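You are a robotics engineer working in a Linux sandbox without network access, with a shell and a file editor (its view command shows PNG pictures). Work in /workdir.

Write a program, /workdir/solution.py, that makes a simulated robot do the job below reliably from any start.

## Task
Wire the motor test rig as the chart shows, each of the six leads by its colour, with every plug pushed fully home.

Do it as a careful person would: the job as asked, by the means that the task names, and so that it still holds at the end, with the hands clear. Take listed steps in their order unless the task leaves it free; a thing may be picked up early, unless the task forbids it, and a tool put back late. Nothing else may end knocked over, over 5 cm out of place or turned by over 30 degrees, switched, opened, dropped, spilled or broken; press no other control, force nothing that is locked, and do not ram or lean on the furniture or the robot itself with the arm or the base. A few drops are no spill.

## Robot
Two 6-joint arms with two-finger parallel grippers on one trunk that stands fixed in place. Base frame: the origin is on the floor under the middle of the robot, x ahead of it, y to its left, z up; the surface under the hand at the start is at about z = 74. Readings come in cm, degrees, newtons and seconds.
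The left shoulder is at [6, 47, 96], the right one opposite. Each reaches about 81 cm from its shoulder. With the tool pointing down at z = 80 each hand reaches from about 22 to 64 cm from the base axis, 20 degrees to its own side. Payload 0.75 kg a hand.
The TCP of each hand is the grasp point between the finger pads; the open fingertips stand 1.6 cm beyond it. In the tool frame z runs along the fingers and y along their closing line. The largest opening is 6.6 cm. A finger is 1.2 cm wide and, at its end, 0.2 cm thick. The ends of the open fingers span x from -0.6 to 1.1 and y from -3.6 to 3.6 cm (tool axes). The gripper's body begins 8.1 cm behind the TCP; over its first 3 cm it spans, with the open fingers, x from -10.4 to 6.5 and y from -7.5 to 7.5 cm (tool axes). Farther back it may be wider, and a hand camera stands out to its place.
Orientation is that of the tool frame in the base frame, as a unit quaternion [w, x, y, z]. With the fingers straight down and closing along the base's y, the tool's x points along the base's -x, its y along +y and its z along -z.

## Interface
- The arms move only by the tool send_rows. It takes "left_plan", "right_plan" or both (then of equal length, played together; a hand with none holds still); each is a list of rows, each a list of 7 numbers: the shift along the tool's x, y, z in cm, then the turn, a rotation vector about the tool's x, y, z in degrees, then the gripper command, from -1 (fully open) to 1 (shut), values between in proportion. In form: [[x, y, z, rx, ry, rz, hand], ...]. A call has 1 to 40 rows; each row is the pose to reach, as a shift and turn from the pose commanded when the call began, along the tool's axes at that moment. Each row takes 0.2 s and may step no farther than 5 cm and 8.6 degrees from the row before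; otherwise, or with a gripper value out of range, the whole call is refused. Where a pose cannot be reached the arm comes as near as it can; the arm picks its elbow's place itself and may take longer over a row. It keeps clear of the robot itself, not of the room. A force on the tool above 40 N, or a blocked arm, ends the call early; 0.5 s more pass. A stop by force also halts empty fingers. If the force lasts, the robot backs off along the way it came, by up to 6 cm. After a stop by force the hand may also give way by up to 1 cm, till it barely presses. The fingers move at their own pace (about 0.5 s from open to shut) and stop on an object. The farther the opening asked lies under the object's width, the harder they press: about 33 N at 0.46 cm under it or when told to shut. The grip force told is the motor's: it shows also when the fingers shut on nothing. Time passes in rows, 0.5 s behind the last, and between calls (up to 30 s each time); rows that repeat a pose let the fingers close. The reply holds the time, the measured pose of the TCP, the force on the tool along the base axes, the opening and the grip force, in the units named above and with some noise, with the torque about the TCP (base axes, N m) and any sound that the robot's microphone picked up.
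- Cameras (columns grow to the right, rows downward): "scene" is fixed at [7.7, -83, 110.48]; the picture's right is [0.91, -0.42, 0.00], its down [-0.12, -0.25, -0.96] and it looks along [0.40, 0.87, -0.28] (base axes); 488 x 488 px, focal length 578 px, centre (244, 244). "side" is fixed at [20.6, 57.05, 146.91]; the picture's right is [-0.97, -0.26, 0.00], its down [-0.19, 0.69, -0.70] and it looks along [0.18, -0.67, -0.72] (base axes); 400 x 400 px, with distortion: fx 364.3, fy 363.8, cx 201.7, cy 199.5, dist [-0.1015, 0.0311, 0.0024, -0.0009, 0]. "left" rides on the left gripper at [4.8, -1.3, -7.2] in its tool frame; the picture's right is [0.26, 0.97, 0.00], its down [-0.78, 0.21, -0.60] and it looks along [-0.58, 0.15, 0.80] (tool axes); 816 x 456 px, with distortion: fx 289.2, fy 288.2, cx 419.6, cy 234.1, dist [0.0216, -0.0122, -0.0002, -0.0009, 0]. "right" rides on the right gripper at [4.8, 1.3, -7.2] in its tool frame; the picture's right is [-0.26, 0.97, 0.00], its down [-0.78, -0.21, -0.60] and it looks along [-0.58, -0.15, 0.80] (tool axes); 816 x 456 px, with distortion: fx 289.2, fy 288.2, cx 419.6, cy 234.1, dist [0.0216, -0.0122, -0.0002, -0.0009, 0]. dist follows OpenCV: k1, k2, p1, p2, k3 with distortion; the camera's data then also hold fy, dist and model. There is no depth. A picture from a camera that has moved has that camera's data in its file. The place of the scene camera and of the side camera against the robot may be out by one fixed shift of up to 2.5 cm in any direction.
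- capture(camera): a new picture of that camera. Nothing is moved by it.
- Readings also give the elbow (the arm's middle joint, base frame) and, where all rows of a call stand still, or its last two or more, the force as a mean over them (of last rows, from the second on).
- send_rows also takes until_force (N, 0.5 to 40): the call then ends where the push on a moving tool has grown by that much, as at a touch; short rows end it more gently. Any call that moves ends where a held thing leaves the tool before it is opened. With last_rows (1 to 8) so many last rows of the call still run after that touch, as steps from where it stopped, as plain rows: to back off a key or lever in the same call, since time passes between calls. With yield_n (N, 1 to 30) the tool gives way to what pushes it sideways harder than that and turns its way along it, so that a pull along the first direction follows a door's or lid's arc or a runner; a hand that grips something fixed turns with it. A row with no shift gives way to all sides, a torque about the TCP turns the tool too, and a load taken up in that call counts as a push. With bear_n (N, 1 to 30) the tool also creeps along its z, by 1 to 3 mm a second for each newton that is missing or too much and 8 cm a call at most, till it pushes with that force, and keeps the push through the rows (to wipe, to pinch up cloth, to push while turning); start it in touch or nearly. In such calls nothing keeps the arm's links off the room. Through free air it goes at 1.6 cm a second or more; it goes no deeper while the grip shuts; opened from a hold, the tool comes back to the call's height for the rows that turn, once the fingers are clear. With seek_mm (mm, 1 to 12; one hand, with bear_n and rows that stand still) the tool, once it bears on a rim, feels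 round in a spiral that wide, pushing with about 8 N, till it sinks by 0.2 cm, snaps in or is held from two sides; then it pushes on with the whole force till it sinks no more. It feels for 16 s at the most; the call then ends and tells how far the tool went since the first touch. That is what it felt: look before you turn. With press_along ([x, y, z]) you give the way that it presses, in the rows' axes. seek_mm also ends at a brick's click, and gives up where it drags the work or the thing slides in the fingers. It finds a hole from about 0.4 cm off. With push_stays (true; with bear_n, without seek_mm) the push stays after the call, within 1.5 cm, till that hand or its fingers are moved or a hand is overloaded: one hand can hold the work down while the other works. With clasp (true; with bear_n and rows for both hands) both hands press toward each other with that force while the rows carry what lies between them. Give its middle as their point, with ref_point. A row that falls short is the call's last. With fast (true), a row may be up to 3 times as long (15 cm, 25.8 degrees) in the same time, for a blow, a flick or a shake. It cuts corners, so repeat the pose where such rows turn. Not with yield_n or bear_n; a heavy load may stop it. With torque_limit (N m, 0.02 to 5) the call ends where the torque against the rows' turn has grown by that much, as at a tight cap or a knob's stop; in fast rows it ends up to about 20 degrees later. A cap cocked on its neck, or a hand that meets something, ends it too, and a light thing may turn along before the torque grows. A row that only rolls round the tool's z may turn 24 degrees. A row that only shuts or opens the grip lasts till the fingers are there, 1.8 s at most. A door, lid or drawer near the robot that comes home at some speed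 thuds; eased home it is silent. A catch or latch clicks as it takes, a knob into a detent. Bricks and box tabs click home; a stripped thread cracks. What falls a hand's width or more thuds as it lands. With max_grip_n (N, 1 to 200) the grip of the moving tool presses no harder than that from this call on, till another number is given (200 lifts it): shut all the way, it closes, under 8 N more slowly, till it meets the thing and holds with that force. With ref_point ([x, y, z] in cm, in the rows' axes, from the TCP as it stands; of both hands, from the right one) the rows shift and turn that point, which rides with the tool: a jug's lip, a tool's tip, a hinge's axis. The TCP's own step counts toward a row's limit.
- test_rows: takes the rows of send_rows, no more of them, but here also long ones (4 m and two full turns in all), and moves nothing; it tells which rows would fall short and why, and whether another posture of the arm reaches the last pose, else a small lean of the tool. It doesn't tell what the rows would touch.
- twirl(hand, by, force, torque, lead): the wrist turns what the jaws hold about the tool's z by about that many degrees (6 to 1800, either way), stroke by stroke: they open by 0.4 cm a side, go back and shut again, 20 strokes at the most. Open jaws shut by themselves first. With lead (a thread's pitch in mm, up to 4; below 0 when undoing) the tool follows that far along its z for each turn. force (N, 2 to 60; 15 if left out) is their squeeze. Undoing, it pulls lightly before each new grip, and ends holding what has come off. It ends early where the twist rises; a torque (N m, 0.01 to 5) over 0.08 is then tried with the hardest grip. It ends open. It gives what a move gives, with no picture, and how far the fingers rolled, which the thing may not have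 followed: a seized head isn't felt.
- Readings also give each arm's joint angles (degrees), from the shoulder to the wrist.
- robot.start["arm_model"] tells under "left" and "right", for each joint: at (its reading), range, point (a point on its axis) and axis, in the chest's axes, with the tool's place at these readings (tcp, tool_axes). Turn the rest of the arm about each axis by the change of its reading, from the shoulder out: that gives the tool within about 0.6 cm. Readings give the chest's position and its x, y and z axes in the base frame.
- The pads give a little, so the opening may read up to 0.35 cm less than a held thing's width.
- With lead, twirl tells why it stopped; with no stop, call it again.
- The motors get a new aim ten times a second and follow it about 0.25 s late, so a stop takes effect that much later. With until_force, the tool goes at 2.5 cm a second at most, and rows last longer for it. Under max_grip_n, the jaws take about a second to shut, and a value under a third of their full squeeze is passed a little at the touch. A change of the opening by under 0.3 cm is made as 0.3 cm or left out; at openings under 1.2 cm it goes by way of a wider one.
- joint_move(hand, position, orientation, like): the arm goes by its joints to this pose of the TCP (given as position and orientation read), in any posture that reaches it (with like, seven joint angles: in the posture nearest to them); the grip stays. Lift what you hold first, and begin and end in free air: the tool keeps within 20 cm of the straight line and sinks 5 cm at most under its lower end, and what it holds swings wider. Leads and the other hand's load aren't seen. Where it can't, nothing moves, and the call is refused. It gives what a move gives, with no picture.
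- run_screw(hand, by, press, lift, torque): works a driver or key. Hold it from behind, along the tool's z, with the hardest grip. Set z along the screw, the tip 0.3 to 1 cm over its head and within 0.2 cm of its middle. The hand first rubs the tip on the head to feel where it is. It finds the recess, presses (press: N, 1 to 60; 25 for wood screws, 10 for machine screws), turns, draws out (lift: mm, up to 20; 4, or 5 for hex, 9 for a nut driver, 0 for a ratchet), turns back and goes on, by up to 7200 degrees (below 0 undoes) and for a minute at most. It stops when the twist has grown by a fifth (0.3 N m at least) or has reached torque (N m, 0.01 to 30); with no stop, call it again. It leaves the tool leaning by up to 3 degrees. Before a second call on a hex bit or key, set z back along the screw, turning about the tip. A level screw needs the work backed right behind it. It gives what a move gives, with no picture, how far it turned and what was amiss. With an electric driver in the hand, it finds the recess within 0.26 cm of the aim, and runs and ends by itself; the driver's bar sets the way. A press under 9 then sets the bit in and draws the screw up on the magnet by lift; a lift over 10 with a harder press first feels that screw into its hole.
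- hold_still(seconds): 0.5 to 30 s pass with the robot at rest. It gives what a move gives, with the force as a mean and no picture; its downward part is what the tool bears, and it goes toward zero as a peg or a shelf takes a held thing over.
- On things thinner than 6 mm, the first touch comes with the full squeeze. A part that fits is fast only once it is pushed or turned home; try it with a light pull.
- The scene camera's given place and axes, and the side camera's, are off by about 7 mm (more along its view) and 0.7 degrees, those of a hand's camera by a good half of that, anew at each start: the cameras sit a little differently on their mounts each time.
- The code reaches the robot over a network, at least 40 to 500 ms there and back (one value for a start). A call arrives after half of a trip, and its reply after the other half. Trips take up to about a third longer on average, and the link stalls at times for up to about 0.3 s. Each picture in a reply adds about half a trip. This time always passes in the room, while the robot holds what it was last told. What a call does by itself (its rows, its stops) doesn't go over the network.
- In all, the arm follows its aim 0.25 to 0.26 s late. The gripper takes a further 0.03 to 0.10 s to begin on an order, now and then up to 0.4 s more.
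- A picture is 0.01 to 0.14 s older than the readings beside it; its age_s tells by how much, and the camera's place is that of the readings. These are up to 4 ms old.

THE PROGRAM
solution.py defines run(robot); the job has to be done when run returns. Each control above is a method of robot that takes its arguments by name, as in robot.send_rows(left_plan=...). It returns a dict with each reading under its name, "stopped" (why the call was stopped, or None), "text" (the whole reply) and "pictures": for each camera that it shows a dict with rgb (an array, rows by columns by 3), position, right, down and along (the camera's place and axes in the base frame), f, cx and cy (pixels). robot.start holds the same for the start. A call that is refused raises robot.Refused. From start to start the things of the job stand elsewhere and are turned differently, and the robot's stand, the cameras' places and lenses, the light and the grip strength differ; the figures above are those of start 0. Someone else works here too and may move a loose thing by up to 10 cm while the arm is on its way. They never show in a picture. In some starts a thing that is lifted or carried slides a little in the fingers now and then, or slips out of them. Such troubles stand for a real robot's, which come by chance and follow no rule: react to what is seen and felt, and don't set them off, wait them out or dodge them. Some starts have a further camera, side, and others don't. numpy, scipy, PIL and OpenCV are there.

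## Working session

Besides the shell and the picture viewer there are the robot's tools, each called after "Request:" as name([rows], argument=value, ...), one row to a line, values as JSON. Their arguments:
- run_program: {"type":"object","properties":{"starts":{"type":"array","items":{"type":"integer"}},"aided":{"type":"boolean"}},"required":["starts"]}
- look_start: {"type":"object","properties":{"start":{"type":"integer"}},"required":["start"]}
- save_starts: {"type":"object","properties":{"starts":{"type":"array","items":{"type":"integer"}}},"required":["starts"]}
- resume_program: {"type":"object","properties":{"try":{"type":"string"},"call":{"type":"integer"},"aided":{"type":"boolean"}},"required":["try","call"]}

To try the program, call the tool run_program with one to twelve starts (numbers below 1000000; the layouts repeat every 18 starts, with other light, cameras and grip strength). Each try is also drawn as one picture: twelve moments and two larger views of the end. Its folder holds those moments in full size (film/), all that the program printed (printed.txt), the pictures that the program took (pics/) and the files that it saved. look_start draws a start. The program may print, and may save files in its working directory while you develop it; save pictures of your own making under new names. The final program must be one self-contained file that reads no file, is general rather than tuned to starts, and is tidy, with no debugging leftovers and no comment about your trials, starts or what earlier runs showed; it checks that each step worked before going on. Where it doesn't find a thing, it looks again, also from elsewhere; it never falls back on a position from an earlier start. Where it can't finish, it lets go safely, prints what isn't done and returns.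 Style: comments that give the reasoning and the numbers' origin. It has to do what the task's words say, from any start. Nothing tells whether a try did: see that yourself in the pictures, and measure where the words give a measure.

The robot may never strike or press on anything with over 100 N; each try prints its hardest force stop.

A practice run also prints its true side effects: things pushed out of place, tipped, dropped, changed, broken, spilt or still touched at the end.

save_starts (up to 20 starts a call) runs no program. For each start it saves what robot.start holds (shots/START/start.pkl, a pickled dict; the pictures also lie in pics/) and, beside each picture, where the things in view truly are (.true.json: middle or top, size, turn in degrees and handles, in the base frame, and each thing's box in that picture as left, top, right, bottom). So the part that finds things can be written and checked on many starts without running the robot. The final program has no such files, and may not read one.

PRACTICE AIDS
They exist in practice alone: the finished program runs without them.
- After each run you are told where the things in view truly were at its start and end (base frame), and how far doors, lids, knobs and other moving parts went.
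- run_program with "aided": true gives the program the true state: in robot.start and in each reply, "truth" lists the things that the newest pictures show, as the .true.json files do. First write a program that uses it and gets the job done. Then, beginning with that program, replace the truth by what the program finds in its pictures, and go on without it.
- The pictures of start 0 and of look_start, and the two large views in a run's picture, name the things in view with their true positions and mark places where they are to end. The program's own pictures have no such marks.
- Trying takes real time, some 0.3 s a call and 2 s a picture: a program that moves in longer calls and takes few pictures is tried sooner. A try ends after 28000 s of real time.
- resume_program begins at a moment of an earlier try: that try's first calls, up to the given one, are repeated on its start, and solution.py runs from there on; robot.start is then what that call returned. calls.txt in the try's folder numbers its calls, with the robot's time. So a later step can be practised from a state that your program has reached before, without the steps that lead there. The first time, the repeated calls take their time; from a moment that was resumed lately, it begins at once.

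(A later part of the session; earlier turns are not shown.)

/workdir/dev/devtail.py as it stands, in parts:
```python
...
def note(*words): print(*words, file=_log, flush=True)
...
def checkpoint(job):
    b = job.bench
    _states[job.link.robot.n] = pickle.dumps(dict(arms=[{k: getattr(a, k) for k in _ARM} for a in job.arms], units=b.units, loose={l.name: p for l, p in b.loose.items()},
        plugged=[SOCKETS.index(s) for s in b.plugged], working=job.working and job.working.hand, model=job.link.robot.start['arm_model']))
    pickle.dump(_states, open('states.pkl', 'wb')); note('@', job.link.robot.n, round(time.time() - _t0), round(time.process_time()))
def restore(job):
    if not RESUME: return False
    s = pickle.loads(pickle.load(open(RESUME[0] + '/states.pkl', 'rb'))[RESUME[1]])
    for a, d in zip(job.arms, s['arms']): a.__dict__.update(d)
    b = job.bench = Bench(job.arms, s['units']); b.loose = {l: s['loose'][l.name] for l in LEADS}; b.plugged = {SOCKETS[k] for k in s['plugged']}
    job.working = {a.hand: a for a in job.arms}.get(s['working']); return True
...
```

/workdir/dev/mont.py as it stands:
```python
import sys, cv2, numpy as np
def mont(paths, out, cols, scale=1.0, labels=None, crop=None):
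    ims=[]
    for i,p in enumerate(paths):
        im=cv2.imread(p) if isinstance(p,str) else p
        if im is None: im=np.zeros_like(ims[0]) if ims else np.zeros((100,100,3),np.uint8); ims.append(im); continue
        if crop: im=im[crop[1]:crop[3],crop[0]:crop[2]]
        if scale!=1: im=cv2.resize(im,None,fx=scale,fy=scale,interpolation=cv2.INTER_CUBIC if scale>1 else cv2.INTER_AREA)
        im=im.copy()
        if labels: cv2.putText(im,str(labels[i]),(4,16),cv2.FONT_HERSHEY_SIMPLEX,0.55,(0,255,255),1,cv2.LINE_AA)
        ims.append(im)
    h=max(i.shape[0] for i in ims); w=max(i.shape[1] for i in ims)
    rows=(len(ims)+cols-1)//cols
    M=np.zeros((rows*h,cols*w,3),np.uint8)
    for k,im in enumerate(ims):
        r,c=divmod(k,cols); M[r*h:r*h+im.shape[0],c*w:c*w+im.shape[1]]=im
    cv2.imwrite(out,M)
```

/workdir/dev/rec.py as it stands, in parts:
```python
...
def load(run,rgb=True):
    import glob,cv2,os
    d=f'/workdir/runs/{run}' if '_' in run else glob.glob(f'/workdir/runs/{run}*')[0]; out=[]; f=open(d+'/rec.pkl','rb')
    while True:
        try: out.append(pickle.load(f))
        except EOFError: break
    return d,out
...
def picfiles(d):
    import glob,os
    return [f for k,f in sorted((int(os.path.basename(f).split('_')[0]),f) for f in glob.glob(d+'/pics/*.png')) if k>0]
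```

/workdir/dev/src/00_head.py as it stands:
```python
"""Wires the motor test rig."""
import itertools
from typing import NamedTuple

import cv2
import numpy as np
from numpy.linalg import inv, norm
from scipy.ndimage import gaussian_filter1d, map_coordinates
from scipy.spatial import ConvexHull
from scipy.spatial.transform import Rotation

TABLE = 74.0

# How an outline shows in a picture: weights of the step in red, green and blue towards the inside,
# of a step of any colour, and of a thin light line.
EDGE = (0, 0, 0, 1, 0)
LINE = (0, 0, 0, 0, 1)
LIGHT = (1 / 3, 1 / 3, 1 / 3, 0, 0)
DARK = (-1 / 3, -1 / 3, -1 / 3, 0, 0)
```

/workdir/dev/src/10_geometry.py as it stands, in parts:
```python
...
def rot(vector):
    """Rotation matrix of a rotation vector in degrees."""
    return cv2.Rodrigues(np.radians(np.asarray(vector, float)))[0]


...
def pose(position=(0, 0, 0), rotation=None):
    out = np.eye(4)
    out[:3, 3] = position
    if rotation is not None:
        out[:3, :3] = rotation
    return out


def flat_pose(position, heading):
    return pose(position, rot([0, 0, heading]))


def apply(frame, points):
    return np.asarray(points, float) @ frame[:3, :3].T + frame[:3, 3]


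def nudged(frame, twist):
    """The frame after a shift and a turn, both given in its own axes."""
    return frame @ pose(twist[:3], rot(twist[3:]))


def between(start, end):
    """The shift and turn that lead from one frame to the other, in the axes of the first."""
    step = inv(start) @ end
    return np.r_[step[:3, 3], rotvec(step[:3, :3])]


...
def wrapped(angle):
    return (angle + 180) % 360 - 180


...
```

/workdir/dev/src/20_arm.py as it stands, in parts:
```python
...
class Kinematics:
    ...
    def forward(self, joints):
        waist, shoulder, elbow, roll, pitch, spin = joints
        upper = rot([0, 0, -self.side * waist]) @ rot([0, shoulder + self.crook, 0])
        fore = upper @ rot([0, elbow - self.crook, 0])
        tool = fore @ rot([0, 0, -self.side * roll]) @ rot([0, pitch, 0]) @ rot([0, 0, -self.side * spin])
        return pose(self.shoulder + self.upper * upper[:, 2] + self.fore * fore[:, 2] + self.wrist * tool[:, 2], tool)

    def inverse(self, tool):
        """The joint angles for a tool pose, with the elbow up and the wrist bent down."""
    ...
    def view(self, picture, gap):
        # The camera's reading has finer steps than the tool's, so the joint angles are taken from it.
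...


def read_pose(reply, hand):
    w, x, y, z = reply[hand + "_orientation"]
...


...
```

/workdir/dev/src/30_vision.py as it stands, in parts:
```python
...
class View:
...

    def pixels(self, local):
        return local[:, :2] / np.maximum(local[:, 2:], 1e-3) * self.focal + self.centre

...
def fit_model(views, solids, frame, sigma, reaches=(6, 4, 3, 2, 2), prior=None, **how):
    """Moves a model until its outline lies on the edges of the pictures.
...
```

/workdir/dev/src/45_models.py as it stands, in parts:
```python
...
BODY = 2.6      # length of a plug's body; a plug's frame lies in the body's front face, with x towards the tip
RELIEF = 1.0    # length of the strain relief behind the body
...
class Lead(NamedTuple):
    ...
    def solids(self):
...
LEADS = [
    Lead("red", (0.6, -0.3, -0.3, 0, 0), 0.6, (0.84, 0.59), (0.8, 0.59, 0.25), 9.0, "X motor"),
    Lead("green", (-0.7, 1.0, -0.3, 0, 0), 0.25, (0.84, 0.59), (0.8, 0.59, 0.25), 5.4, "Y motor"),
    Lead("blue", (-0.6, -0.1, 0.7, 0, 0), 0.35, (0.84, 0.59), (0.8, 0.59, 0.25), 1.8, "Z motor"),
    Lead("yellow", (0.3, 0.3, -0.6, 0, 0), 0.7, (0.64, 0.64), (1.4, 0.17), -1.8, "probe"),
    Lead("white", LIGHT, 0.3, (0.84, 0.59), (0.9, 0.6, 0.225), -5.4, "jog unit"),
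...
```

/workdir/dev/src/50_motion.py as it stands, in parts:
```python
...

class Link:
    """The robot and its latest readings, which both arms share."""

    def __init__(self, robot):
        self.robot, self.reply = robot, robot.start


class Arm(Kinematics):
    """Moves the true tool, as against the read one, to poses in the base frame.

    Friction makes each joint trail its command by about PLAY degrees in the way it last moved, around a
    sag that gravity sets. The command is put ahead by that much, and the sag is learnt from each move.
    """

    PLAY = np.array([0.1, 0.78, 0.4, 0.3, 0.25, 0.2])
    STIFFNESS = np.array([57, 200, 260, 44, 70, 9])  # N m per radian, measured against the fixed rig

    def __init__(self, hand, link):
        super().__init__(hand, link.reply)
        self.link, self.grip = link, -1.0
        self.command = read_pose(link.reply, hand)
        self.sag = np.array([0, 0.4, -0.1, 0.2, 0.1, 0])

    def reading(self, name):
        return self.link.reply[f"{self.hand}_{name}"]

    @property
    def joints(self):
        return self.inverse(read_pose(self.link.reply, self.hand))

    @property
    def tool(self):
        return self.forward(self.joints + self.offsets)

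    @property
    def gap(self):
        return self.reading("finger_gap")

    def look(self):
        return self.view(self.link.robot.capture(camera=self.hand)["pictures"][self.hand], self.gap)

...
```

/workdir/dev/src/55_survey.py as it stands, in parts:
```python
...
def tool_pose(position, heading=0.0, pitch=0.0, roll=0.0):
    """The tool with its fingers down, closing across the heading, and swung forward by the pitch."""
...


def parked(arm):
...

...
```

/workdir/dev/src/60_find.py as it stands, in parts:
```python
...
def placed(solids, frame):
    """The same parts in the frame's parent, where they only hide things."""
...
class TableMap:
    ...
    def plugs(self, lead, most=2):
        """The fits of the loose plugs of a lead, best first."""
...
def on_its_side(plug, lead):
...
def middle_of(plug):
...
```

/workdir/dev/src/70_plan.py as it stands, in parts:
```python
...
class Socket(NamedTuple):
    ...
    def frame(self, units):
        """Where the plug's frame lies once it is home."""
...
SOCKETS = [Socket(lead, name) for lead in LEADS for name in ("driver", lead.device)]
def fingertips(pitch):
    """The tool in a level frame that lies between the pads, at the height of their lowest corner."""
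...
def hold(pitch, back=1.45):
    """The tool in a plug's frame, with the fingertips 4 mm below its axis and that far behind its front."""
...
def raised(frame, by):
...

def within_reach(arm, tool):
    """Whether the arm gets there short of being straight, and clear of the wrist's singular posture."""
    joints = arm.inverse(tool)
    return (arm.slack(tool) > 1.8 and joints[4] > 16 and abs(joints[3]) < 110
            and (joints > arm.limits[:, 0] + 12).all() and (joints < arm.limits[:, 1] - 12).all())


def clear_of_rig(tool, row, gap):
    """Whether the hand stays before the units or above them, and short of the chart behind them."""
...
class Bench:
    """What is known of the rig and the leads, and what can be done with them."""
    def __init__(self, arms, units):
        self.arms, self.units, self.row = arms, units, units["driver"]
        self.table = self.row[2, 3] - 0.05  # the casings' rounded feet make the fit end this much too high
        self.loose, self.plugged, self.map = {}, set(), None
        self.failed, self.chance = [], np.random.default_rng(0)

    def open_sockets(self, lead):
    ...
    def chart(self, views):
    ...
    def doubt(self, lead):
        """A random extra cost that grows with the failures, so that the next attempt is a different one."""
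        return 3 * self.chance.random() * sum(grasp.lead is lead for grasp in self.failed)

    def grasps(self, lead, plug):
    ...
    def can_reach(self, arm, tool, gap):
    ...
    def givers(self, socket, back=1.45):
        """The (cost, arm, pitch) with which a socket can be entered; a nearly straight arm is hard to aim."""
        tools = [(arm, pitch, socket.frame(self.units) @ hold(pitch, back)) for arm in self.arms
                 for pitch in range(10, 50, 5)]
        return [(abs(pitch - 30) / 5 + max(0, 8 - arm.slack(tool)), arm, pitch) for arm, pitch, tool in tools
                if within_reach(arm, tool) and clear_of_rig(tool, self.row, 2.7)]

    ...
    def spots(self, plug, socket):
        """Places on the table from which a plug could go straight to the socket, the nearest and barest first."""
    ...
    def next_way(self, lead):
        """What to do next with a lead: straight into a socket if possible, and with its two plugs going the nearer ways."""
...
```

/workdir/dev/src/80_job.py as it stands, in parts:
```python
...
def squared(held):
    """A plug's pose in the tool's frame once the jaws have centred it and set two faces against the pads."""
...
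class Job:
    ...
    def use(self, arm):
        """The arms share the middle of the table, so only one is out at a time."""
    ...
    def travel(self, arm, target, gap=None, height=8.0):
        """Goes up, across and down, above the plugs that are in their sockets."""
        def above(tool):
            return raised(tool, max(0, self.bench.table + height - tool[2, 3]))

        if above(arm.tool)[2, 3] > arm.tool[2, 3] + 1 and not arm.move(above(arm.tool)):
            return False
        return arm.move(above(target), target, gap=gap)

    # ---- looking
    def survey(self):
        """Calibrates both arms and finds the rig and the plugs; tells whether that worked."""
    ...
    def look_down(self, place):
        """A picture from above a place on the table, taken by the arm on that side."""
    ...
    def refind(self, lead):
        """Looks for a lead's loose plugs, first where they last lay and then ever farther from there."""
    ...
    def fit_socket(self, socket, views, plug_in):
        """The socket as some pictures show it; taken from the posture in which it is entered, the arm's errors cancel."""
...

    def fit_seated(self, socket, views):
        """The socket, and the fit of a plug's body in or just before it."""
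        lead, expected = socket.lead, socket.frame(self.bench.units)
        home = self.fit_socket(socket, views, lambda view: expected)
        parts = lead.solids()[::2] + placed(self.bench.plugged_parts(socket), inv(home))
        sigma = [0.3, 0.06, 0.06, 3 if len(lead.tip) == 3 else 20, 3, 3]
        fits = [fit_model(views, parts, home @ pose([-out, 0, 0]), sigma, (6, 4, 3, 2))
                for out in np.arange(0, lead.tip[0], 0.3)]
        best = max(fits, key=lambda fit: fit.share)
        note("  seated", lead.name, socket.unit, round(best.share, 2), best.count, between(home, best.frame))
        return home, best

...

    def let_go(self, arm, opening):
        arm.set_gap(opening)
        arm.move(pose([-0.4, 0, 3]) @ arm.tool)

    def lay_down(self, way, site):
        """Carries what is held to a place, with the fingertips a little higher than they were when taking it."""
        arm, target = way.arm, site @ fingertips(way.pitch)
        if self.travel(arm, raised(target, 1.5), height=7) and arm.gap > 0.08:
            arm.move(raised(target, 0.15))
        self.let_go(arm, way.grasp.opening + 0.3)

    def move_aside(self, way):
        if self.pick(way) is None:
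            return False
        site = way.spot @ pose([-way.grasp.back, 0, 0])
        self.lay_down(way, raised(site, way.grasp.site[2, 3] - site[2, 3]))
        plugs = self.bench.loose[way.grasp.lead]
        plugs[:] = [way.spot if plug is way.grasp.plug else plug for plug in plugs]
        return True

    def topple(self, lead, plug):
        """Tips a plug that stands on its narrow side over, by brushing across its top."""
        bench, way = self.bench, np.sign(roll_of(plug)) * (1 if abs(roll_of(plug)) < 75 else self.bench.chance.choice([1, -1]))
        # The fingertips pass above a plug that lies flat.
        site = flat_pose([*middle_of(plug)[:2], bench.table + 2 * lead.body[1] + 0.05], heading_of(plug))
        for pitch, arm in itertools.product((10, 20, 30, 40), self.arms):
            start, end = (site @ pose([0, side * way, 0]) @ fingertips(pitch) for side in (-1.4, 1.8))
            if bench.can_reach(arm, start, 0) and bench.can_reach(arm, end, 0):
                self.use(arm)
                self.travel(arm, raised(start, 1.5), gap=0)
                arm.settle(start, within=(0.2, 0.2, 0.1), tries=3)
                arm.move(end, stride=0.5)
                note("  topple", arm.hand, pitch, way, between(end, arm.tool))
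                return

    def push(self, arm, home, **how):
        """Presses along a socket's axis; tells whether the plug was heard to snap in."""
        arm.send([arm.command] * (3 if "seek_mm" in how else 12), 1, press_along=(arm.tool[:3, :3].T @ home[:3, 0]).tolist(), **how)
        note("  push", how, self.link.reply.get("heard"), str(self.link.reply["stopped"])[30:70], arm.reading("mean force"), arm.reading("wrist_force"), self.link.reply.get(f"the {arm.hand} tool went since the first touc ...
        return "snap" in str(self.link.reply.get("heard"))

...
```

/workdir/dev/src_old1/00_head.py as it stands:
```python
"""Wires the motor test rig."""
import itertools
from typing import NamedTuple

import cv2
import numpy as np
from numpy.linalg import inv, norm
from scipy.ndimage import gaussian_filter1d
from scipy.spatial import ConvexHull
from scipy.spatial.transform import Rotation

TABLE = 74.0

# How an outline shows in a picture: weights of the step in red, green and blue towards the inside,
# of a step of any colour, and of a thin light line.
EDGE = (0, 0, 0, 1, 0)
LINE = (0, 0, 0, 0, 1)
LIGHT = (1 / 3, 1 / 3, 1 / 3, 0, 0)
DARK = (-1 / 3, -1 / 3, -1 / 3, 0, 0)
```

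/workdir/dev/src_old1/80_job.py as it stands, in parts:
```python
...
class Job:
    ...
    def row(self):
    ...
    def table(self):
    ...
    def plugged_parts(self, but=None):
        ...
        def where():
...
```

View /workdir/v/a.png

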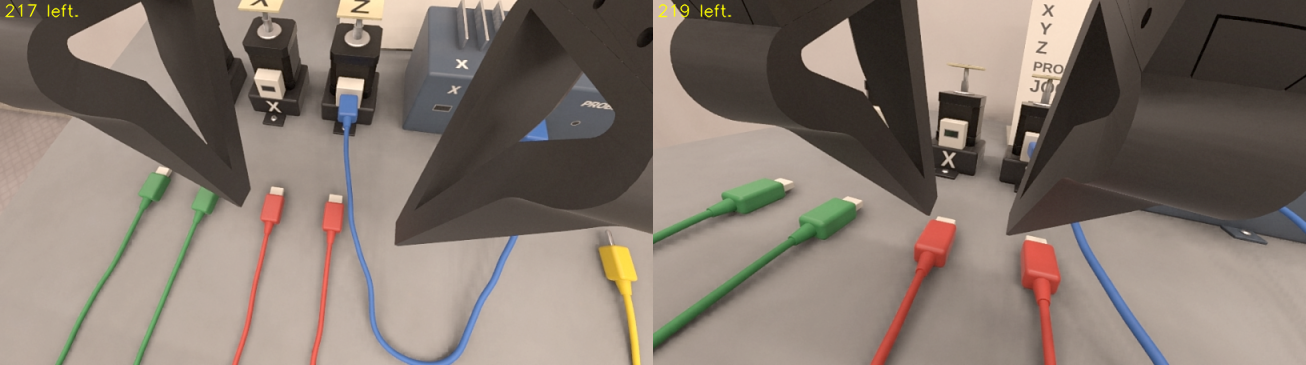

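```bash
cd /workdir/dev; cp -r src src_old2; python - <<'E'
import re
p='src/50_motion.py'; s=open(p).read()
s=s[:s.index('class Link')]+'''class Link:
    """The robot, its latest readings, which both arms share, and how many snaps have been heard."""

    def __init__(self, robot):
        self.robot, self.reply, self.snaps = robot, robot.start, 0


class Arm(Kinematics):
    """Moves the true tool, as against the read one, to poses in the base frame.

    Friction makes each joint trail its command by about PLAY degrees in the way it last moved, around a
    sag that gravity sets. The command is put ahead by that much, and the sag is learnt from each move.
    """

    PLAY = np.array([0.1, 0.78, 0.4, 0.3, 0.25, 0.2])
    STIFFNESS = np.array([57, 200, 260, 44, 70, 9])  # N m per radian, measured against the fixed rig

    def __init__(self, hand, link):
        super().__init__(hand, link.reply)
        self.link, self.grip = link, -1.0
        self.command = read_pose(link.reply, hand)
        self.sag = np.array([0, 0.4, -0.1, 0.2, 0.1, 0])

    @property
    def joints(self):
        return self.inverse(read_pose(self.link.reply, self.hand))

    @property
    def tool(self):
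        return self.forward(self.joints + self.offsets)

    @property
    def gap(self):
        return self.link.reply[self.hand + "_finger_gap"]

    def look(self):
        return self.view(self.link.robot.capture(camera=self.hand)["pictures"][self.hand], self.gap)

    def send(self, commands, grip):
        """Plays commanded poses as rows, split so that no step is longer than a row may be; tells whether all ran."""
        steps, link = [], self.link
        for before, after in zip([self.command] + commands, commands):
            twist = between(before, after)
            parts = int(max(norm(twist[:3]) / 4.8, norm(twist[3:]) / 8.2)) + 1
            steps += [nudged(before, twist * (k + 1) / parts) for k in range(parts)]
        for first in range(0, len(steps), 40):
            rows = [[*map(float, between(self.command, step)), float(grip)] for step in steps[first:first + 40]]
            link.reply = link.robot.send_rows(**{self.hand + "_plan": rows})
            link.snaps += "snap" in str(link.reply.get("heard"))
            self.command, self.grip = steps[first + len(rows) - 1], grip
            if link.reply["stopped"]:
                note("  STOP", link.robot.n, link.reply["stopped"][:200])
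                self.command = reached = read_pose(link.reply, self.hand)
                if "row's line" in link.reply["stopped"]:
                    self.command = min(steps, key=lambda step: norm(step[:3, 3] - reached[:3, 3]))
                return False
        return True

    def move(self, *targets, gap=None, stride=3.5, rest=0, free=True):
        """Goes through the poses on straight lines; tells whether it got there without a stop.

        Nothing is learnt from a move that is not free, as it may end on the table.
        """
        joints, commands = self.joints, []
        lead, travel = wrapped(self.inverse(self.command) - joints).clip(-2, 2), np.zeros(6)
        for before, after in zip([self.tool, *targets], targets):
            twist = between(before, after)
            parts = int(max(norm(twist[:3]) / stride, norm(twist[3:]) / 7)) + 1
            for k in range(parts):
                step = wrapped(self.inverse(nudged(before, twist * (k + 1) / parts)) - self.offsets - joints)
                travel = np.where(step * travel > 0, travel + step, step)
                # A joint that has hardly anywhere to go keeps the lead that it has.
                lead = lead + (np.abs(travel) / 0.15).clip(0, 1) * (np.sign(step) * self.PLAY - self.sag - lead)
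                joints = joints + step
                commands.append(self.forward(joints + lead))
        arrived = self.send(commands + commands[-1:] * rest, self.grip if gap is None else 1 - gap / 3.3)
        miss = wrapped(self.joints - joints)
        if np.abs(miss).max() > 2 and free: note("  MISS", self.link.robot.n, miss)
        if arrived and free and np.abs(miss).max() < 3:
            self.sag = (self.sag + np.where(np.abs(travel) > 0.15, 0.5, 0) * miss.clip(-1, 1)).clip(-1.5, 1.5)
        return arrived

    def swing(self, start, end):
        """Poses on a straight line between two, turned so that the wrist's joints move evenly and it stays bent."""
        first, last = self.inverse(start), self.inverse(end)
        tools = []
        for share in np.linspace(0, 1, 2 + int(np.abs(last - first).max() / 12))[1:]:
            position, joints = start[:3, 3] + share * (end - start)[:3, 3], first + share * (last - first)
            for _ in range(4):
                tool = pose(position, self.forward(joints)[:3, :3])
                joints[:3] += 0.5 * (self.inverse(tool) - joints)[:3]
            tools.append(tool)
        return tools[:-1] + [end]

    def lean(self, point, force):
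        """How far each joint's command must lie ahead for a point that rides with the tool to exert a force."""
        joints = self.joints + self.offsets
        here = apply(self.forward(joints), point)
        levers = np.array([apply(self.forward(joints + step), point) - here for step in 0.1 * np.eye(6)]) / np.radians(0.1)
        return np.degrees(levers @ force / 100 / self.STIFFNESS)

    def settle(self, target, point, within, tries):
        """Corrects until a point that rides with the tool is where the target pose puts it, along the base's axes."""
        for _ in range(tries):
            miss = apply(self.tool, point) - apply(target, point)
            if (np.abs(miss) < within).all() and norm(between(self.tool, target)[3:]) < 1.5:
                return
            self.move(target)

    def set_gap(self, gap):
        self.send([self.command], 1 - gap / 3.3)


class Rail:
    """Moves a held plug's tip along a socket's axis; depths count inward from the socket's face.

    The commands depend on the wanted depth and force alone, so the arm repeats a stroke to within 0.3 mm,
    and what one stroke misses by can be taken off the next.
    """

    def __init__(self, arm, home, held, length):
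        self.arm, self.home, self.held, self.length = arm, home, held, length
        self.trim, self.force = np.zeros(3), 0.0

    @property
    def tip(self):
        return apply(inv(self.home) @ self.arm.tool @ self.held, [self.length, 0, 0])

    def tool(self, depth, height=0.0):
        return self.home @ pose(self.trim + [depth - self.length, 0, height]) @ inv(self.held)

    def command(self, depth, way=1, force=0.0):
        """The commanded pose that brings the tip to a depth, going in (way 1) or out (-1), and presses there."""
        arm = self.arm
        joints = arm.inverse(self.tool(depth))
        rate = wrapped(joints - arm.inverse(self.tool(depth - 1)))
        along, across = (arm.lean(self.held[:3, 3], self.home[:3, k]) for k in (0, 1))
        # The arm counts as blocked once the soft waist trails by about 8.5 degrees. What would need more
        # than 7.3 is pushed straight away from the shoulder instead, and the socket's wall takes the rest.
        excess = force * along[0] - np.clip(force * along[0], -7.3, 7.3)
        lean = force * along - excess / across[0] * across
        return arm.forward(joints - arm.offsets + way * (rate / 0.15).clip(-1, 1) * arm.PLAY - arm.sag + lean)

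    def line_up(self, aside):
        """Repeats the last of the approach until it ends just short of the face, this far off the axis."""
        for _ in range(5):
            back = [self.command(depth, -1) for depth in (-0.9, -1.5, -1.5)]
            if not self.arm.send(back + [self.command(depth) for depth in np.linspace(-1.4, -0.15, 6)], 1):
                return False
            miss = self.tip - [-0.15, *aside]
            note("    stroke", miss, "trim", self.trim)
            if (np.abs(miss) < [0.2, 0.05, 0.05]).all() or norm(miss) > 2:
                break
            self.trim -= 0.9 * miss
        return norm(miss[1:]) < 0.2

    def press(self, depth, force):
        """Goes on to a depth while the force changes smoothly, and stays there for a moment."""
        depths = np.linspace(min(self.tip[0] + 0.2, depth), depth, 4)
        ramp = [self.command(at, 1, now) for at, now in zip(depths, np.linspace(self.force, force, 4))]
        done = self.arm.send(ramp + ramp[-1:], 1)
        self.force = force if done else 0.0
        note("    press", force, between(self.home, self.arm.tool @ self.held @ pose([self.length, 0, 0])), self.arm.link.reply[self.arm.hand + "_wrist_force"], self.arm.link.reply.get("heard") or "", self.arm.link.robot.n)
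        return done

    def push_home(self):
        """Presses ever harder as long as the tip is in the socket; tells whether the plug was heard to snap in."""
        link, snaps = self.arm.link, self.arm.link.snaps
        going = self.tip[0] > 0.3 or self.press(0.55, 8)
        for force in (14, 20, 26, 32, 40):
            # Against the face, the arm's give alone reads as up to 0.4 cm of depth.
            if not going or link.snaps > snaps or force > 14 and self.tip[0] < 0.42:
                break
            going = self.press(self.length + 0.1, force)
        if self.force:
            self.press(self.tip[0] - 0.1, 0)
        return link.snaps > snaps

    def withdraw(self):
        """Draws the tip out, with a light pull if need be; tells whether it came."""
        for depth in (-1.5, -3.0):
            self.arm.send([self.command(at, -1) for at in np.linspace(self.tip[0], depth, 4)], 1)
            note("    withdraw", self.tip)
            if self.tip[0] < 0.1:
                return True
        self.press(self.tip[0], 0)
        return False
'''
open(p,'w').write(s)

p='src/30_vision.py'; s=open(p).read()
s=s.replace('''    def pixels(self, local):''','''    def from_tool(self):
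        """The same picture with the tool's frame taken for the room's, in which a held thing stands still."""
        twin = copy.copy(self)
        twin.tool, twin.camera = np.eye(4), self.arm.mount
        return twin

    def pixels(self, local):''')
open(p,'w').write(s)
p='src/00_head.py'; s=open(p).read()
s=s.replace('import itertools\n','import copy\nimport itertools\nfrom collections import Counter\n')
open(p,'w').write(s)

p='src/70_plan.py'; s=open(p).read()
s=s.replace("self.failed, self.chance = [], np.random.default_rng(0)","self.failed_grasps, self.setbacks, self.chance = [], Counter(), np.random.default_rng(0)")
s=s.replace("3 * self.chance.random() * sum(grasp.lead is lead for grasp in self.failed)","3 * self.chance.random() * self.setbacks[lead]")
s=s.replace("for grasp in self.failed)","for grasp in self.failed_grasps)")
s=s.replace('''def within_reach(arm, tool):''','''def lookout(tool):
    """Behind and above a pose at a socket and tipped down, so that a held plug is seen against the table."""
    return pose(tool[:3, 3] + [-10, 0, 2.5], tool[:3, :3] @ rot([0, 15, 0]))


def within_reach(arm, tool):''')
s=s.replace("if within_reach(arm, tool) and clear_of_rig(tool, self.row, 2.7)]","if within_reach(arm, tool) and within_reach(arm, lookout(tool)) and clear_of_rig(tool, self.row, 2.7)]")
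open(p,'w').write(s)
E
cat > t1.py <<'E'
from lib import *
T=tool_pose([50,0,79],0,30); L=lookout(T); print(L[:3,2], T[:3,2])
E
cat lib.py; python t1.py
```

```text
"""dev loader: executes the src parts in one namespace"""
import glob as _g, os as _os
for _f in sorted(_g.glob('/workdir/dev/src/*.py')):
    exec(compile(open(_f).read(),_f,'exec'))
import pickle
np.set_printoptions(precision=2,suppress=True,linewidth=170)
from mont import mont
def start_of(n): return pickle.load(open(f'/workdir/shots/{n}/start.pkl','rb'))
def oldpics(run): return [e for e in pickle.load(open(f'/workdir/runs/{run}/log.pkl','rb')) if e['kind']=='pic']
def draw(view,items,scale=2,gamma=0.7,crop=None,flip=True,pad=25,**how):
    im=(255*(view.rgb[...,::-1]/255.)**gamma).astype(np.uint8)
    im=cv2.resize(im,None,fx=scale,fy=scale,interpolation=cv2.INTER_CUBIC); allp=[]
    for k,(solids,frame) in enumerate(items):
        p,n,o=visible_outline(view,solids,frame,**how)
        if not len(p): continue
        uv=(view.project(apply(frame,p))+0.5)*scale-0.5; allp.append(uv)
        for u in uv: cv2.circle(im,(int(round(u[0]*16)),int(round(u[1]*16))),12,[(0,255,255),(255,0,255),(255,255,0)][k%3],-1,cv2.LINE_AA,4)
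    if crop=='auto' and allp:
        a=np.vstack(allp); lo=np.maximum(a.min(0)-pad*scale,0).astype(int); hi=(a.max(0)+pad*scale).astype(int); im=im[lo[1]:hi[1],lo[0]:hi[0]]
    elif isinstance(crop,tuple): im=im[int(max(crop[1],0)*scale):int(crop[3]*scale),int(max(crop[0],0)*scale):int(crop[2]*scale)]
    return np.ascontiguousarray(im[::-1,::-1]) if flip else im
[ 0.26  0.   -0.97] [ 0.5   0.   -0.87]
```

```bash
cd /workdir/dev; python - <<'E'
p='src/80_job.py'; s=open(p).read()
s=s.replace('''        if above(arm.tool)[2, 3] > arm.tool[2, 3] + 1 and not arm.move(above(arm.tool)):
            return False
        return arm.move(above(target), target, gap=gap)
''','''        if above(arm.tool)[2, 3] > arm.tool[2, 3] + 1 and not arm.move(above(arm.tool)):
            return False
        return arm.move(*arm.swing(arm.tool, above(target)), target, gap=gap)
''')
a=s.index("    def fit_seated"); b=s.index("    def let_go")
s=s[:a]+'''    def fit_seated(self, socket, view):
        """The socket, and the fit of a plug in or just before it."""
        lead, expected = socket.lead, socket.frame(self.bench.units)
        home = self.fit_socket(socket, [view], lambda view: expected)
        body, _, *tail = lead.solids()
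        parts = [body, *tail] + placed(self.bench.plugged_parts(socket), inv(home))
        sigma = [0.3, 0.06, 0.06, 3 if len(lead.tip) == 3 else 20, 3, 3]
        fits = [fit_model([view], parts, home @ pose([-out, 0, 0]), sigma, (6, 4, 3, 2))
                for out in np.arange(0, lead.tip[0], 0.3)]
        best = max(fits, key=lambda fit: fit.share)
        note("  seated", lead.name, socket.unit, round(best.share, 2), best.count, between(home, best.frame), self.link.robot.n)
        return home, best

    def in_hand(self, view, lead, held):
        """The plug's pose in the tool's frame as a picture shows it, or None."""
        views, prior, reaches = [view.from_tool()], squared(held), (10, 6, 4, 2, 2)
        best = fit_model(views, lead.solids(), prior, [0.15, 0.05, 0.15, 1, 4, 1], reaches)
        note("  in hand", round(best.share, 2), best.count, between(prior, best.frame), view.gap, self.link.robot.n)
        if best.share < 0.6:
            # It may have slid or swung between the pads.
            pivot = pose([-BODY / 2, 0, 0])
            starts = [prior @ pivot @ pose([x, 0, z], rot([0, tilt, 0])) @ inv(pivot)
                      for x in (-0.6, 0, 0.6) for z in (-0.5, 0, 0.3) for tilt in (-20, 0, 20)]
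            fits = [fit_model(views, lead.solids(), start, [0.3, 0.05, 0.3, 1, 10, 1], reaches) for start in starts]
            best = max([best._replace(share=best.share + 0.12)] + fits, key=lambda fit: fit.share)
            note("  in hand again", round(best.share, 2), best.count, between(prior, best.frame))
        return best.frame if best.share > 0.45 else None

    # ---- handling

    def pick(self, way):
        """Takes a plug just off the table; gives its pose in the tool's frame, or None."""
        arm, grasp, lead = way.arm, way.grasp, way.grasp.lead
        target = grasp.site @ fingertips(way.pitch)
        self.use(arm)
        if not self.travel(arm, raised(target, 3.5), gap=grasp.opening + 0.6 if grasp.by_body else 4.0):
            return None
        # It may have been moved meanwhile, or lie tilted on another lead.
        view = arm.look()
        for x, z, roll in itertools.product((0, -0.5, 0.5), (0, 0.4), (0, -25, 25)):
            start = raised(grasp.plug, z) @ pose([x, 0, 0], rot([roll, 0, 0]))
            fit = fit_model([view], lead.solids(), start, [0.4, 0.4, 0.15, 5, 3, 6], (14, 9, 5, 3, 2))
            note("  hover", (x, z, roll), round(fit.share, 2), fit.count, between(grasp.plug, fit.frame), self.link.robot.n)
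            if fit.share > 0.5:
                break
        else:
            return None
        target = pose((middle_of(fit.frame) - middle_of(grasp.plug)) * [1, 1, 0]) @ target
        pads = apply(inv(fingertips(way.pitch)), [0, 0, 0])
        arm.move(raised(target, 1.4), gap=grasp.opening)
        arm.settle(raised(target, 1.4), pads, (0.15, 0.15, 0.3), tries=4)
        arm.move(target, free=False)
        miss = apply(arm.tool, pads) - apply(target, pads)
        note("  down", miss)
        if miss[2] > 0.5:
            # A finger has landed on something.
            self.let_go(arm, grasp.opening)
            return None
        if abs(miss[2]) > 0.12 or norm(miss[:2]) > 0.2:
            arm.move(pose(-0.5 * miss) @ target, free=False)
            note("  down", apply(arm.tool, pads) - apply(target, pads))
        arm.set_gap(0)
        # The pads give by about a millimetre; a cable caught beside the plug shows as a wider opening.
        low, high = (2 * lead.body[0] - 0.3, 2 * lead.body[0] - 0.01) if grasp.by_body else (0.08, 0.75)
        if grasp.by_body and on_its_side(grasp.plug, lead):
            low = 2 * lead.body[1] - 0.3
        note("  shut", arm.gap, self.link.reply[arm.hand + "_wrist_force"])
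        if not low < arm.gap < high:
            self.let_go(arm, grasp.opening)
            return None
        held = inv(arm.tool) @ fit.frame
        if grasp.covered:
            # Drawn out backwards, it leaves behind what lies across it.
            back = min(grasp.back, BODY + RELIEF) + lead.tip[0] + 0.5
            arm.move(pose([0, 0, 0.2] - back * grasp.site[:3, 0]) @ arm.tool, stride=1.0, free=False)
        return held

'''+s[b:]
s=s.replace('''        if self.pick(way) is None:
            return False
        site = way.spot''','''        site = way.spot''')
s=s.replace('''            arm.move(raised(target, 0.15))
''','''            arm.move(raised(target, 0.15), free=False)
''')
s=s.replace('''        plugs[:] = [way.spot if plug is way.grasp.plug else plug for plug in plugs]
        return True
''','''        plugs[:] = [way.spot if plug is way.grasp.plug else plug for plug in plugs]
''')
s=s.replace('''                arm.settle(start, within=(0.2, 0.2, 0.1), tries=3)
                arm.move(end, stride=0.5)
''','''                arm.settle(start, (0, 0, 0), (0.2, 0.2, 0.1), tries=3)
                arm.move(end, stride=0.5, free=False)
''')
a=s.index("    def push(self")
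s=s[:a]+'''    def sight(self, way, held):
        """Carries the held plug up to its socket and measures both; gives the rail between them, or None."""
        arm, socket, lead = way.arm, way.socket, way.socket.lead
        rail = Rail(arm, socket.frame(self.bench.units), held, lead.tip[0])
        # A plug that slides in the fingers or slips out of them stops the arm on the way.
        if not any(arm.gap > lead.body[0] and self.travel(arm, lookout(rail.tool(rail.length))) for _ in range(2)):
            return None
        views = [arm.look()]
        rail.held = self.in_hand(views[0], lead, held)
        if rail.held is None:
            return None
        end = rail.tool(rail.length + 0.1)
        if not (within_reach(arm, end) and clear_of_rig(end, self.bench.row, 2)):
            return None
        for depth, height in ((-2.5, 0.8), (-0.9, 0)):
            if not arm.move(rail.tool(depth, height)):
                return None
            views.append(arm.look())
        fit = fit_model([view.from_tool() for view in views], lead.solids(), rail.held, [0.1, 0.05, 0.1, 1, 3, 1], (4, 3, 2, 2))
        note("  in hand all", round(fit.share, 2), fit.count, between(rail.held, fit.frame))
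        rail.held = fit.frame
        rail.home = self.fit_socket(socket, views[1:], lambda view: view.tool @ rail.held)
        return rail

    def insert(self, way, held):
        """Brings the held plug into its socket; tells whether it stays there."""
        # A socket's chamfer catches the tip from about 1.2 mm off, so further tries are spread by a little more.
        for aims in ([(0, 0), (0, 0.15)], [(0, 0), (0, -0.15)], [(0.18, 0), (-0.18, 0)]):
            rail = self.sight(way, squared(held))
            if rail is None:
                return False
            held = rail.held
            for aside in aims:
                note("  aim", aside)
                if rail.line_up(aside) and rail.push_home():
                    return True
                if not rail.withdraw():
                    note("  STUCK")
                    return True
                if way.arm.gap < way.socket.lead.body[0]:
                    return False
        return False

    def plug_in(self, way, held):
        arm, bench, lead = way.arm, self.bench, way.socket.lead
        others = [plug for plug in bench.loose[lead] if plug is not way.grasp.plug]
        if self.insert(way, held):
            self.let_go(arm, 2 * lead.body[0] + 0.9)
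            bench.plugged.add(way.socket)
            bench.loose[lead] = others
            return True
        if arm.gap < 0.08:
            # It has slipped out, and lies somewhere below the hand.
            bench.loose[lead] = others + [flat_pose([*arm.tool[:2, 3], bench.table], 0)]
            self.let_go(arm, way.grasp.opening)
        else:
            arm.move(pose(-1.5 * bench.row[:3, 0]) @ arm.tool)
            self.lay_down(way, way.grasp.site)
        return False

    def wire(self, lead):
        bench = self.bench
        for attempt in range(8):
            if not bench.open_sockets(lead):
                return
            checkpoint(self)
            self.refind(lead)
            if not bench.loose[lead]:
                return
            way = bench.next_way(lead)
            tipped = [plug for plug in bench.loose[lead] if on_its_side(plug, lead)]
            if tipped and (way is None or way.spot is not None) and attempt % 3 < 2:
                self.topple(lead, tipped[0])
                continue
            if way and way.spot is not None and norm(way.spot[:2, 3] - way.grasp.plug[:2, 3]) > 7:
                bench.chart(bench.map.views + [self.look_down(middle_of(way.spot))])
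                way = bench.next_way(lead)
            if way is None:
                note("NO WAY", lead.name)
                return
            note(lead.name, "->", way.socket.unit, way.arm.hand, way.pitch, "back", way.grasp.back, "open", round(way.grasp.opening, 1), "risk", round(way.grasp.risk, 2), "covered" * int(way.grasp.covered), "" if way.spot is None else f"STAGE {way.spot[:2, 3]}", "t", self.link.reply["time_s"], "call", self.link.robot.n)
            held = self.pick(way)
            if held is None:
                note("  FAILED pick")
                bench.failed_grasps.append(way.grasp)
                bench.setbacks[lead] += 1
            elif way.spot is not None:
                self.move_aside(way)
            elif not self.plug_in(way, held):
                note("  FAILED insert")
                bench.setbacks[lead] += 1

    def inspect(self):
        """Looks at every plug that was put in, in case the work on the others has loosened it."""
        bench = self.bench
        for socket in sorted(bench.plugged, key=lambda socket: socket.frame(bench.units)[1, 3]):
            _, arm, pitch = min(bench.givers(socket), key=lambda giver: giver[0])
            self.use(arm)
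            self.travel(arm, raised(socket.frame(bench.units) @ hold(pitch, 2.5), 5), gap=6.6)
            self.fit_seated(socket, arm.look())


def run(robot):
    job = Job(robot)
    if restore(job) or job.survey():
        for _ in range(2):
            for k in (2, 0, 1, 3, 4, 5):
                job.wire(LEADS[k])
        checkpoint(job)
        job.inspect()
        job.use(None)
        note("OPEN", [(socket.lead.name, socket.unit) for socket in SOCKETS if socket not in job.bench.plugged], "t", job.link.reply["time_s"], "call", robot.n)
'''
open(p,'w').write(s)
E
cat ob1.py | head -40
```

```text
from lib import *
import rec,time
def show(b,items,crop=None,k=4):
    M=b.map; v=M.views[-1]
    im=v.colours(v.project(M.points.reshape(-1,3)).reshape(*M.points.shape[:2],2)); im=(255*(im/255)**0.7)[...,::-1]*(M.weight>1e-9)[...,None]
    cols=np.array([(0,0,255),(0,255,0),(255,0,0),(0,255,255),(255,255,255),(255,0,255)],float)
    so=sum(M.solid[l][...,None]*c for l,c in zip(LEADS,cols)).clip(0,255)
    out=[]
    for a in (im,so):
        a=cv2.resize(a.astype(np.uint8),None,fx=k,fy=k,interpolation=cv2.INTER_LINEAR)
        for g in items:
            P=apply(g.site,[[0,-g.opening/2,0],[0,g.opening/2,0]]); uv=(((P[:,:2]-M.points[0,0,:2])/CELL+.5)*k)[:,::-1].round().astype(int)
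            cv2.line(a,tuple(map(int,uv[0])),tuple(map(int,uv[1])),(0,200,0) if g.risk<0.12 else (0,128,255),1)
        out.append(a[::-1,::-1])
    return out
if __name__=='__main__':
    cal,units=pickle.load(open('cache/r010.pkl','rb'))
    arms,V=rec.views_of('010',Kinematics,cal)
    b=Bench(list(arms.values()),units); ims=[]
    for k,lead,pl in ((38,LEADS[0],SOCKETS[4:6]),(46,LEADS[0],SOCKETS[4:6]+SOCKETS[1:2])):
        b.plugged=set(pl); t=time.time(); b.chart([V[k]]); t1=time.time()
        G=[]
        for l in LEADS[:2]+LEADS[3:5]:
            b.loose[l]=[f.frame for f in b.map.plugs(l,len(b.open_sockets(l)))]
            for p in b.loose[l]:
                g=list(b.grasps(l,p)); G+=g; print(l.name,middle_of(p),[round(float(x.risk),2) for x in g],[int(x.covered) for x in g][:8])
        t2=time.time(); w=b.next_way(lead); print(round(t1-t,2),round(t2-t1,2),round(time.time()-t2,2),w.cost,w.grasp.back,w.arm.hand,w.pitch,w.socket.unit,None if w.spot is None else w.spot[:3,3])
        ims+=show(b,G,k=3)
    mont(ims,'/workdir/v/a.png',2)
```

```bash
cd /workdir/dev; export OMP_NUM_THREADS=1; cat > off.py <<'E'
"""offline: state(run, checkpoint) -> bench, arms, views by call"""
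from lib import *
import rec,types
def note(*a): print(*a)
import lib; lib.note=note
def state(run,cp,calls=()):
    d,L=rec.load(run); first=open(d+'/log.txt').readline().split(); base=int(first[1]) if first[0]=='@' else 0
    s=pickle.loads(pickle.load(open(d+'/states.pkl','rb'))[cp])
    link=Link(types.SimpleNamespace(start=L[0][2],n=0)); arms=[Arm(h,link) for h in ('left','right')]
    for a,x in zip(arms,s['arms']): a.__dict__.update(x)
    b=Bench(arms,s['units']); b.loose={l:s['loose'][l.name] for l in LEADS}; b.plugged={SOCKETS[k] for k in s['plugged']}
    F=rec.picfiles(d); caps=[n for n,(name,_,_) in enumerate(L) if name=='capture']; F=F[-len(caps):]; V={}
    for n,f in zip(caps,F):
        if n+base in calls:
            h=L[n][1]['camera']; p=dict(L[n][2]['pictures'][h]); p['rgb']=cv2.imread(f)[...,::-1]
            last=next(r for name,_,r in L[n::-1] if 'left_position' in r)
            V[n+base]=arms[h=='right'].view(p,last[h+'_finger_gap'])
    return b,arms,V
E
cat > t1.py <<'E'
from off import *
b,arms,V=state('011_start4',410,range(410,414)); print(V.keys())
lead=LEADS[1]; b.chart(list(V.values())); b.loose[lead]=[f.frame for f in b.map.plugs(lead,1)]
p=b.loose[lead][0]; G=list(b.grasps(lead,p)); print([(g.back,round(float(g.risk),2)) for g in G])
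so=b.open_sockets(lead)[0]; print([(round(c,1),a.hand,p) for c,a,p in b.givers(so)])
for g in G[:1]:
    for a in arms: print([(pi,b.can_reach(a,g.site@fingertips(pi),2.7),a.inverse(g.site@fingertips(pi)).round()) for pi in (0,10,20,30,40)])
print([(round(c,1),s[:2,3]) for c,s in itertools.islice(b.spots(p,so),10)], len(list(b.spots(p,so))))
print([s.frame(b.units)[:3,3] for s in b.plugged if s.lead is lead])
a=arms[1]
for A,B in ((tool_pose([42,-50.2,82],36,30),tool_pose([44,-29,82],0,15)),(parked(a),tool_pose([44,-10,82],-40,30)),(tool_pose([42,-50.2,82],36,30),tool_pose([44,-35,82],-40,30))):
    for t in a.swing(A,B): print(t[:3,3],a.inverse(t).round(),t[:3,2])
    print()
E
python t1.py
```

```text
dict_keys([413])
[(1.45, 0.0), (1.45, 0.0), (1.0, 0.0), (1.0, 0.0), (2.0, 0.0), (2.0, 0.0), (3.6, 0.0), (4.1, 0.0), (4.6, 0.0), (5.1, 0.0), (5.6, 0.0), (6.1, 0.0), (6.6, 0.0), (7.1, 0.0), (7.6, 0.0), (8.1, 0.0), (8.6, 0.0), (9.1, 0.0), (9.6, 0.0), (10.1, 0.0), (10.6, 0.0)]
[]
[(0, False, array([35., 37., 96., -0., 47.,  2.])), (10, True, array([ 35.,  33., 106.,  -1.,  31.,   3.])), (20, np.False_, array([ 35.,  30., 115.,  -4.,  16.,   6.])), (30, np.False_, array([  36.,   28.,  123., -122.,    2.,  124.])), (40, np.False_, array([  36.,   30.,  129., -173.,   18.,  176.]))]
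[(0, np.False_, array([62., 79., 11.,  0., 90., 95.])), (10, np.False_, array([ 65.,  79.,  11., -10.,  91.,  97.])), (20, np.False_, array([ 67.,  80.,  11., -20.,  92., 100.])), (30, np.False_, array([ 70.,  81.,  11., -29.,  94., 102.])), (40, np.False_, array([ 72.,  82.,  11., -39.,  97., 103.]))]
[] 0
[array([51.97, 28.03, 77.87])]
[ 42.17 -48.43  82.  ] [-14.  13. 132.  52.  29. -93.] [ 0.36  0.3  -0.88]
[ 42.33 -46.67  82.  ] [-11.  13. 130.  46.  29. -81.] [ 0.32  0.3  -0.9 ]
[ 42.5 -44.9  82. ] [ -7.  13. 129.  40.  30. -69.] [ 0.28  0.29 -0.92]
[ 42.67 -43.13  82.  ] [ -3.  14. 127.  35.  30. -57.] [ 0.24  0.27 -0.93]
[ 42.83 -41.37  82.  ] [  1.  14. 125.  29.  31. -45.] [ 0.22  0.25 -0.94]
[ 43.  -39.6  82. ] [  5.  15. 124.  23.  31. -33.] [ 0.2   0.22 -0.96]
[ 43.17 -37.83  82.  ] [  9.  15. 122.  17.  31. -21.] [ 0.18  0.18 -0.97]
[ 43.33 -36.07  82.  ] [ 13.  16. 120.  11.  32.  -9.] [ 0.18  0.14 -0.97]
[ 43.5 -34.3  82. ] [ 17.  17. 119.   5.  32.   3.] [ 0.19  0.11 -0.98]
[ 43.67 -32.53  82.  ] [ 21.  18. 117.  -1.  33.  15.] [ 0.2   0.07 -0.98]
[ 43.83 -30.77  82.  ] [ 25.  19. 116.  -7.  33.  27.] [ 0.23  0.03 -0.97]
[ 44. -29.  82.] [ 29.  20. 114. -13.  33.  39.] [ 0.26  0.   -0.97]

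[ 31.75 -36.25  97.75] [ 24.  -5. 113.  -2.  84.  26.] [-0.17 -0.11 -0.98]
[ 33.5 -32.5  95.5] [ 32.   3. 108.  -6.  82.  38.] [-0.14 -0.2  -0.97]
[ 35.25 -28.75  93.25] [ 38.  11. 103. -10.  80.  50.] [-0.07 -0.28 -0.96]
[ 37. -25.  91.] [ 43.  18.  97. -14.  78.  62.] [ 0.01 -0.33 -0.94]
[ 38.75 -21.25  88.75] [ 47.  25.  91. -19.  76.  74.] [ 0.1  -0.36 -0.93]
[ 40.5 -17.5  86.5] [ 50.  32.  84. -23.  74.  85.] [ 0.19 -0.36 -0.91]
[ 42.25 -13.75  84.25] [ 53.  39.  77. -28.  72.  96.] [ 0.29 -0.35 -0.89]
[ 44. -10.  82.] [ 55.  47.  69. -32.  70. 108.] [ 0.38 -0.32 -0.87]

[ 42.11 -49.36  82.  ] [-16.  13. 131.  52.  29. -93.] [ 0.37  0.3  -0.88]
[ 42.22 -48.51  82.  ] [-14.  13. 130.  47.  30. -81.] [ 0.33  0.29 -0.9 ]
[ 42.33 -47.67  82.  ] [-12.  13. 129.  41.  30. -70.] [ 0.29  0.28 -0.92]
[ 42.44 -46.82  82.  ] [ -9.  13. 127.  35.  31. -58.] [ 0.26  0.26 -0.93]
[ 42.56 -45.98  82.  ] [ -6.  14. 126.  29.  32. -46.] [ 0.23  0.23 -0.95]
[ 42.67 -45.13  82.  ] [ -4.  14. 125.  23.  33. -34.] [ 0.2   0.2  -0.96]
[ 42.78 -44.29  82.  ] [ -1.  14. 124.  17.  33. -22.] [ 0.18  0.16 -0.97]
[ 42.89 -43.44  82.  ] [  2.  15. 123.  11.  34. -11.] [ 0.16  0.12 -0.98]
[ 43.  -42.6  82. ] [  5.  15. 122.   6.  35.   1.] [ 0.15  0.07 -0.99]
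[ 43.11 -41.76  82.  ] [  8.  15. 121.  -0.  35.  13.] [ 0.15  0.02 -0.99]
[ 43.22 -40.91  82.  ] [ 11.  16. 120.  -6.  36.  25.] [ 0.15 -0.03 -0.99]
[ 43.33 -40.07  82.  ] [ 14.  16. 119. -12.  37.  37.] [ 0.17 -0.08 -0.98]
[ 43.44 -39.22  82.  ] [ 17.  17. 119. -18.  37.  49.] [ 0.19 -0.13 -0.97]
[ 43.56 -38.38  82.  ] [ 20.  17. 119. -24.  38.  60.] [ 0.22 -0.18 -0.96]
[ 43.67 -37.53  82.  ] [ 23.  18. 119. -29.  38.  72.] [ 0.25 -0.23 -0.94]
[ 43.78 -36.69  82.  ] [ 26.  19. 119. -35.  39.  84.] [ 0.29 -0.26 -0.92]
[ 43.89 -35.84  82.  ] [ 29.  20. 119. -41.  40.  96.] [ 0.33 -0.3  -0.89]
[ 44. -35.  82.] [ 31.  20. 119. -47.  40. 108.] [ 0.38 -0.32 -0.87]
```

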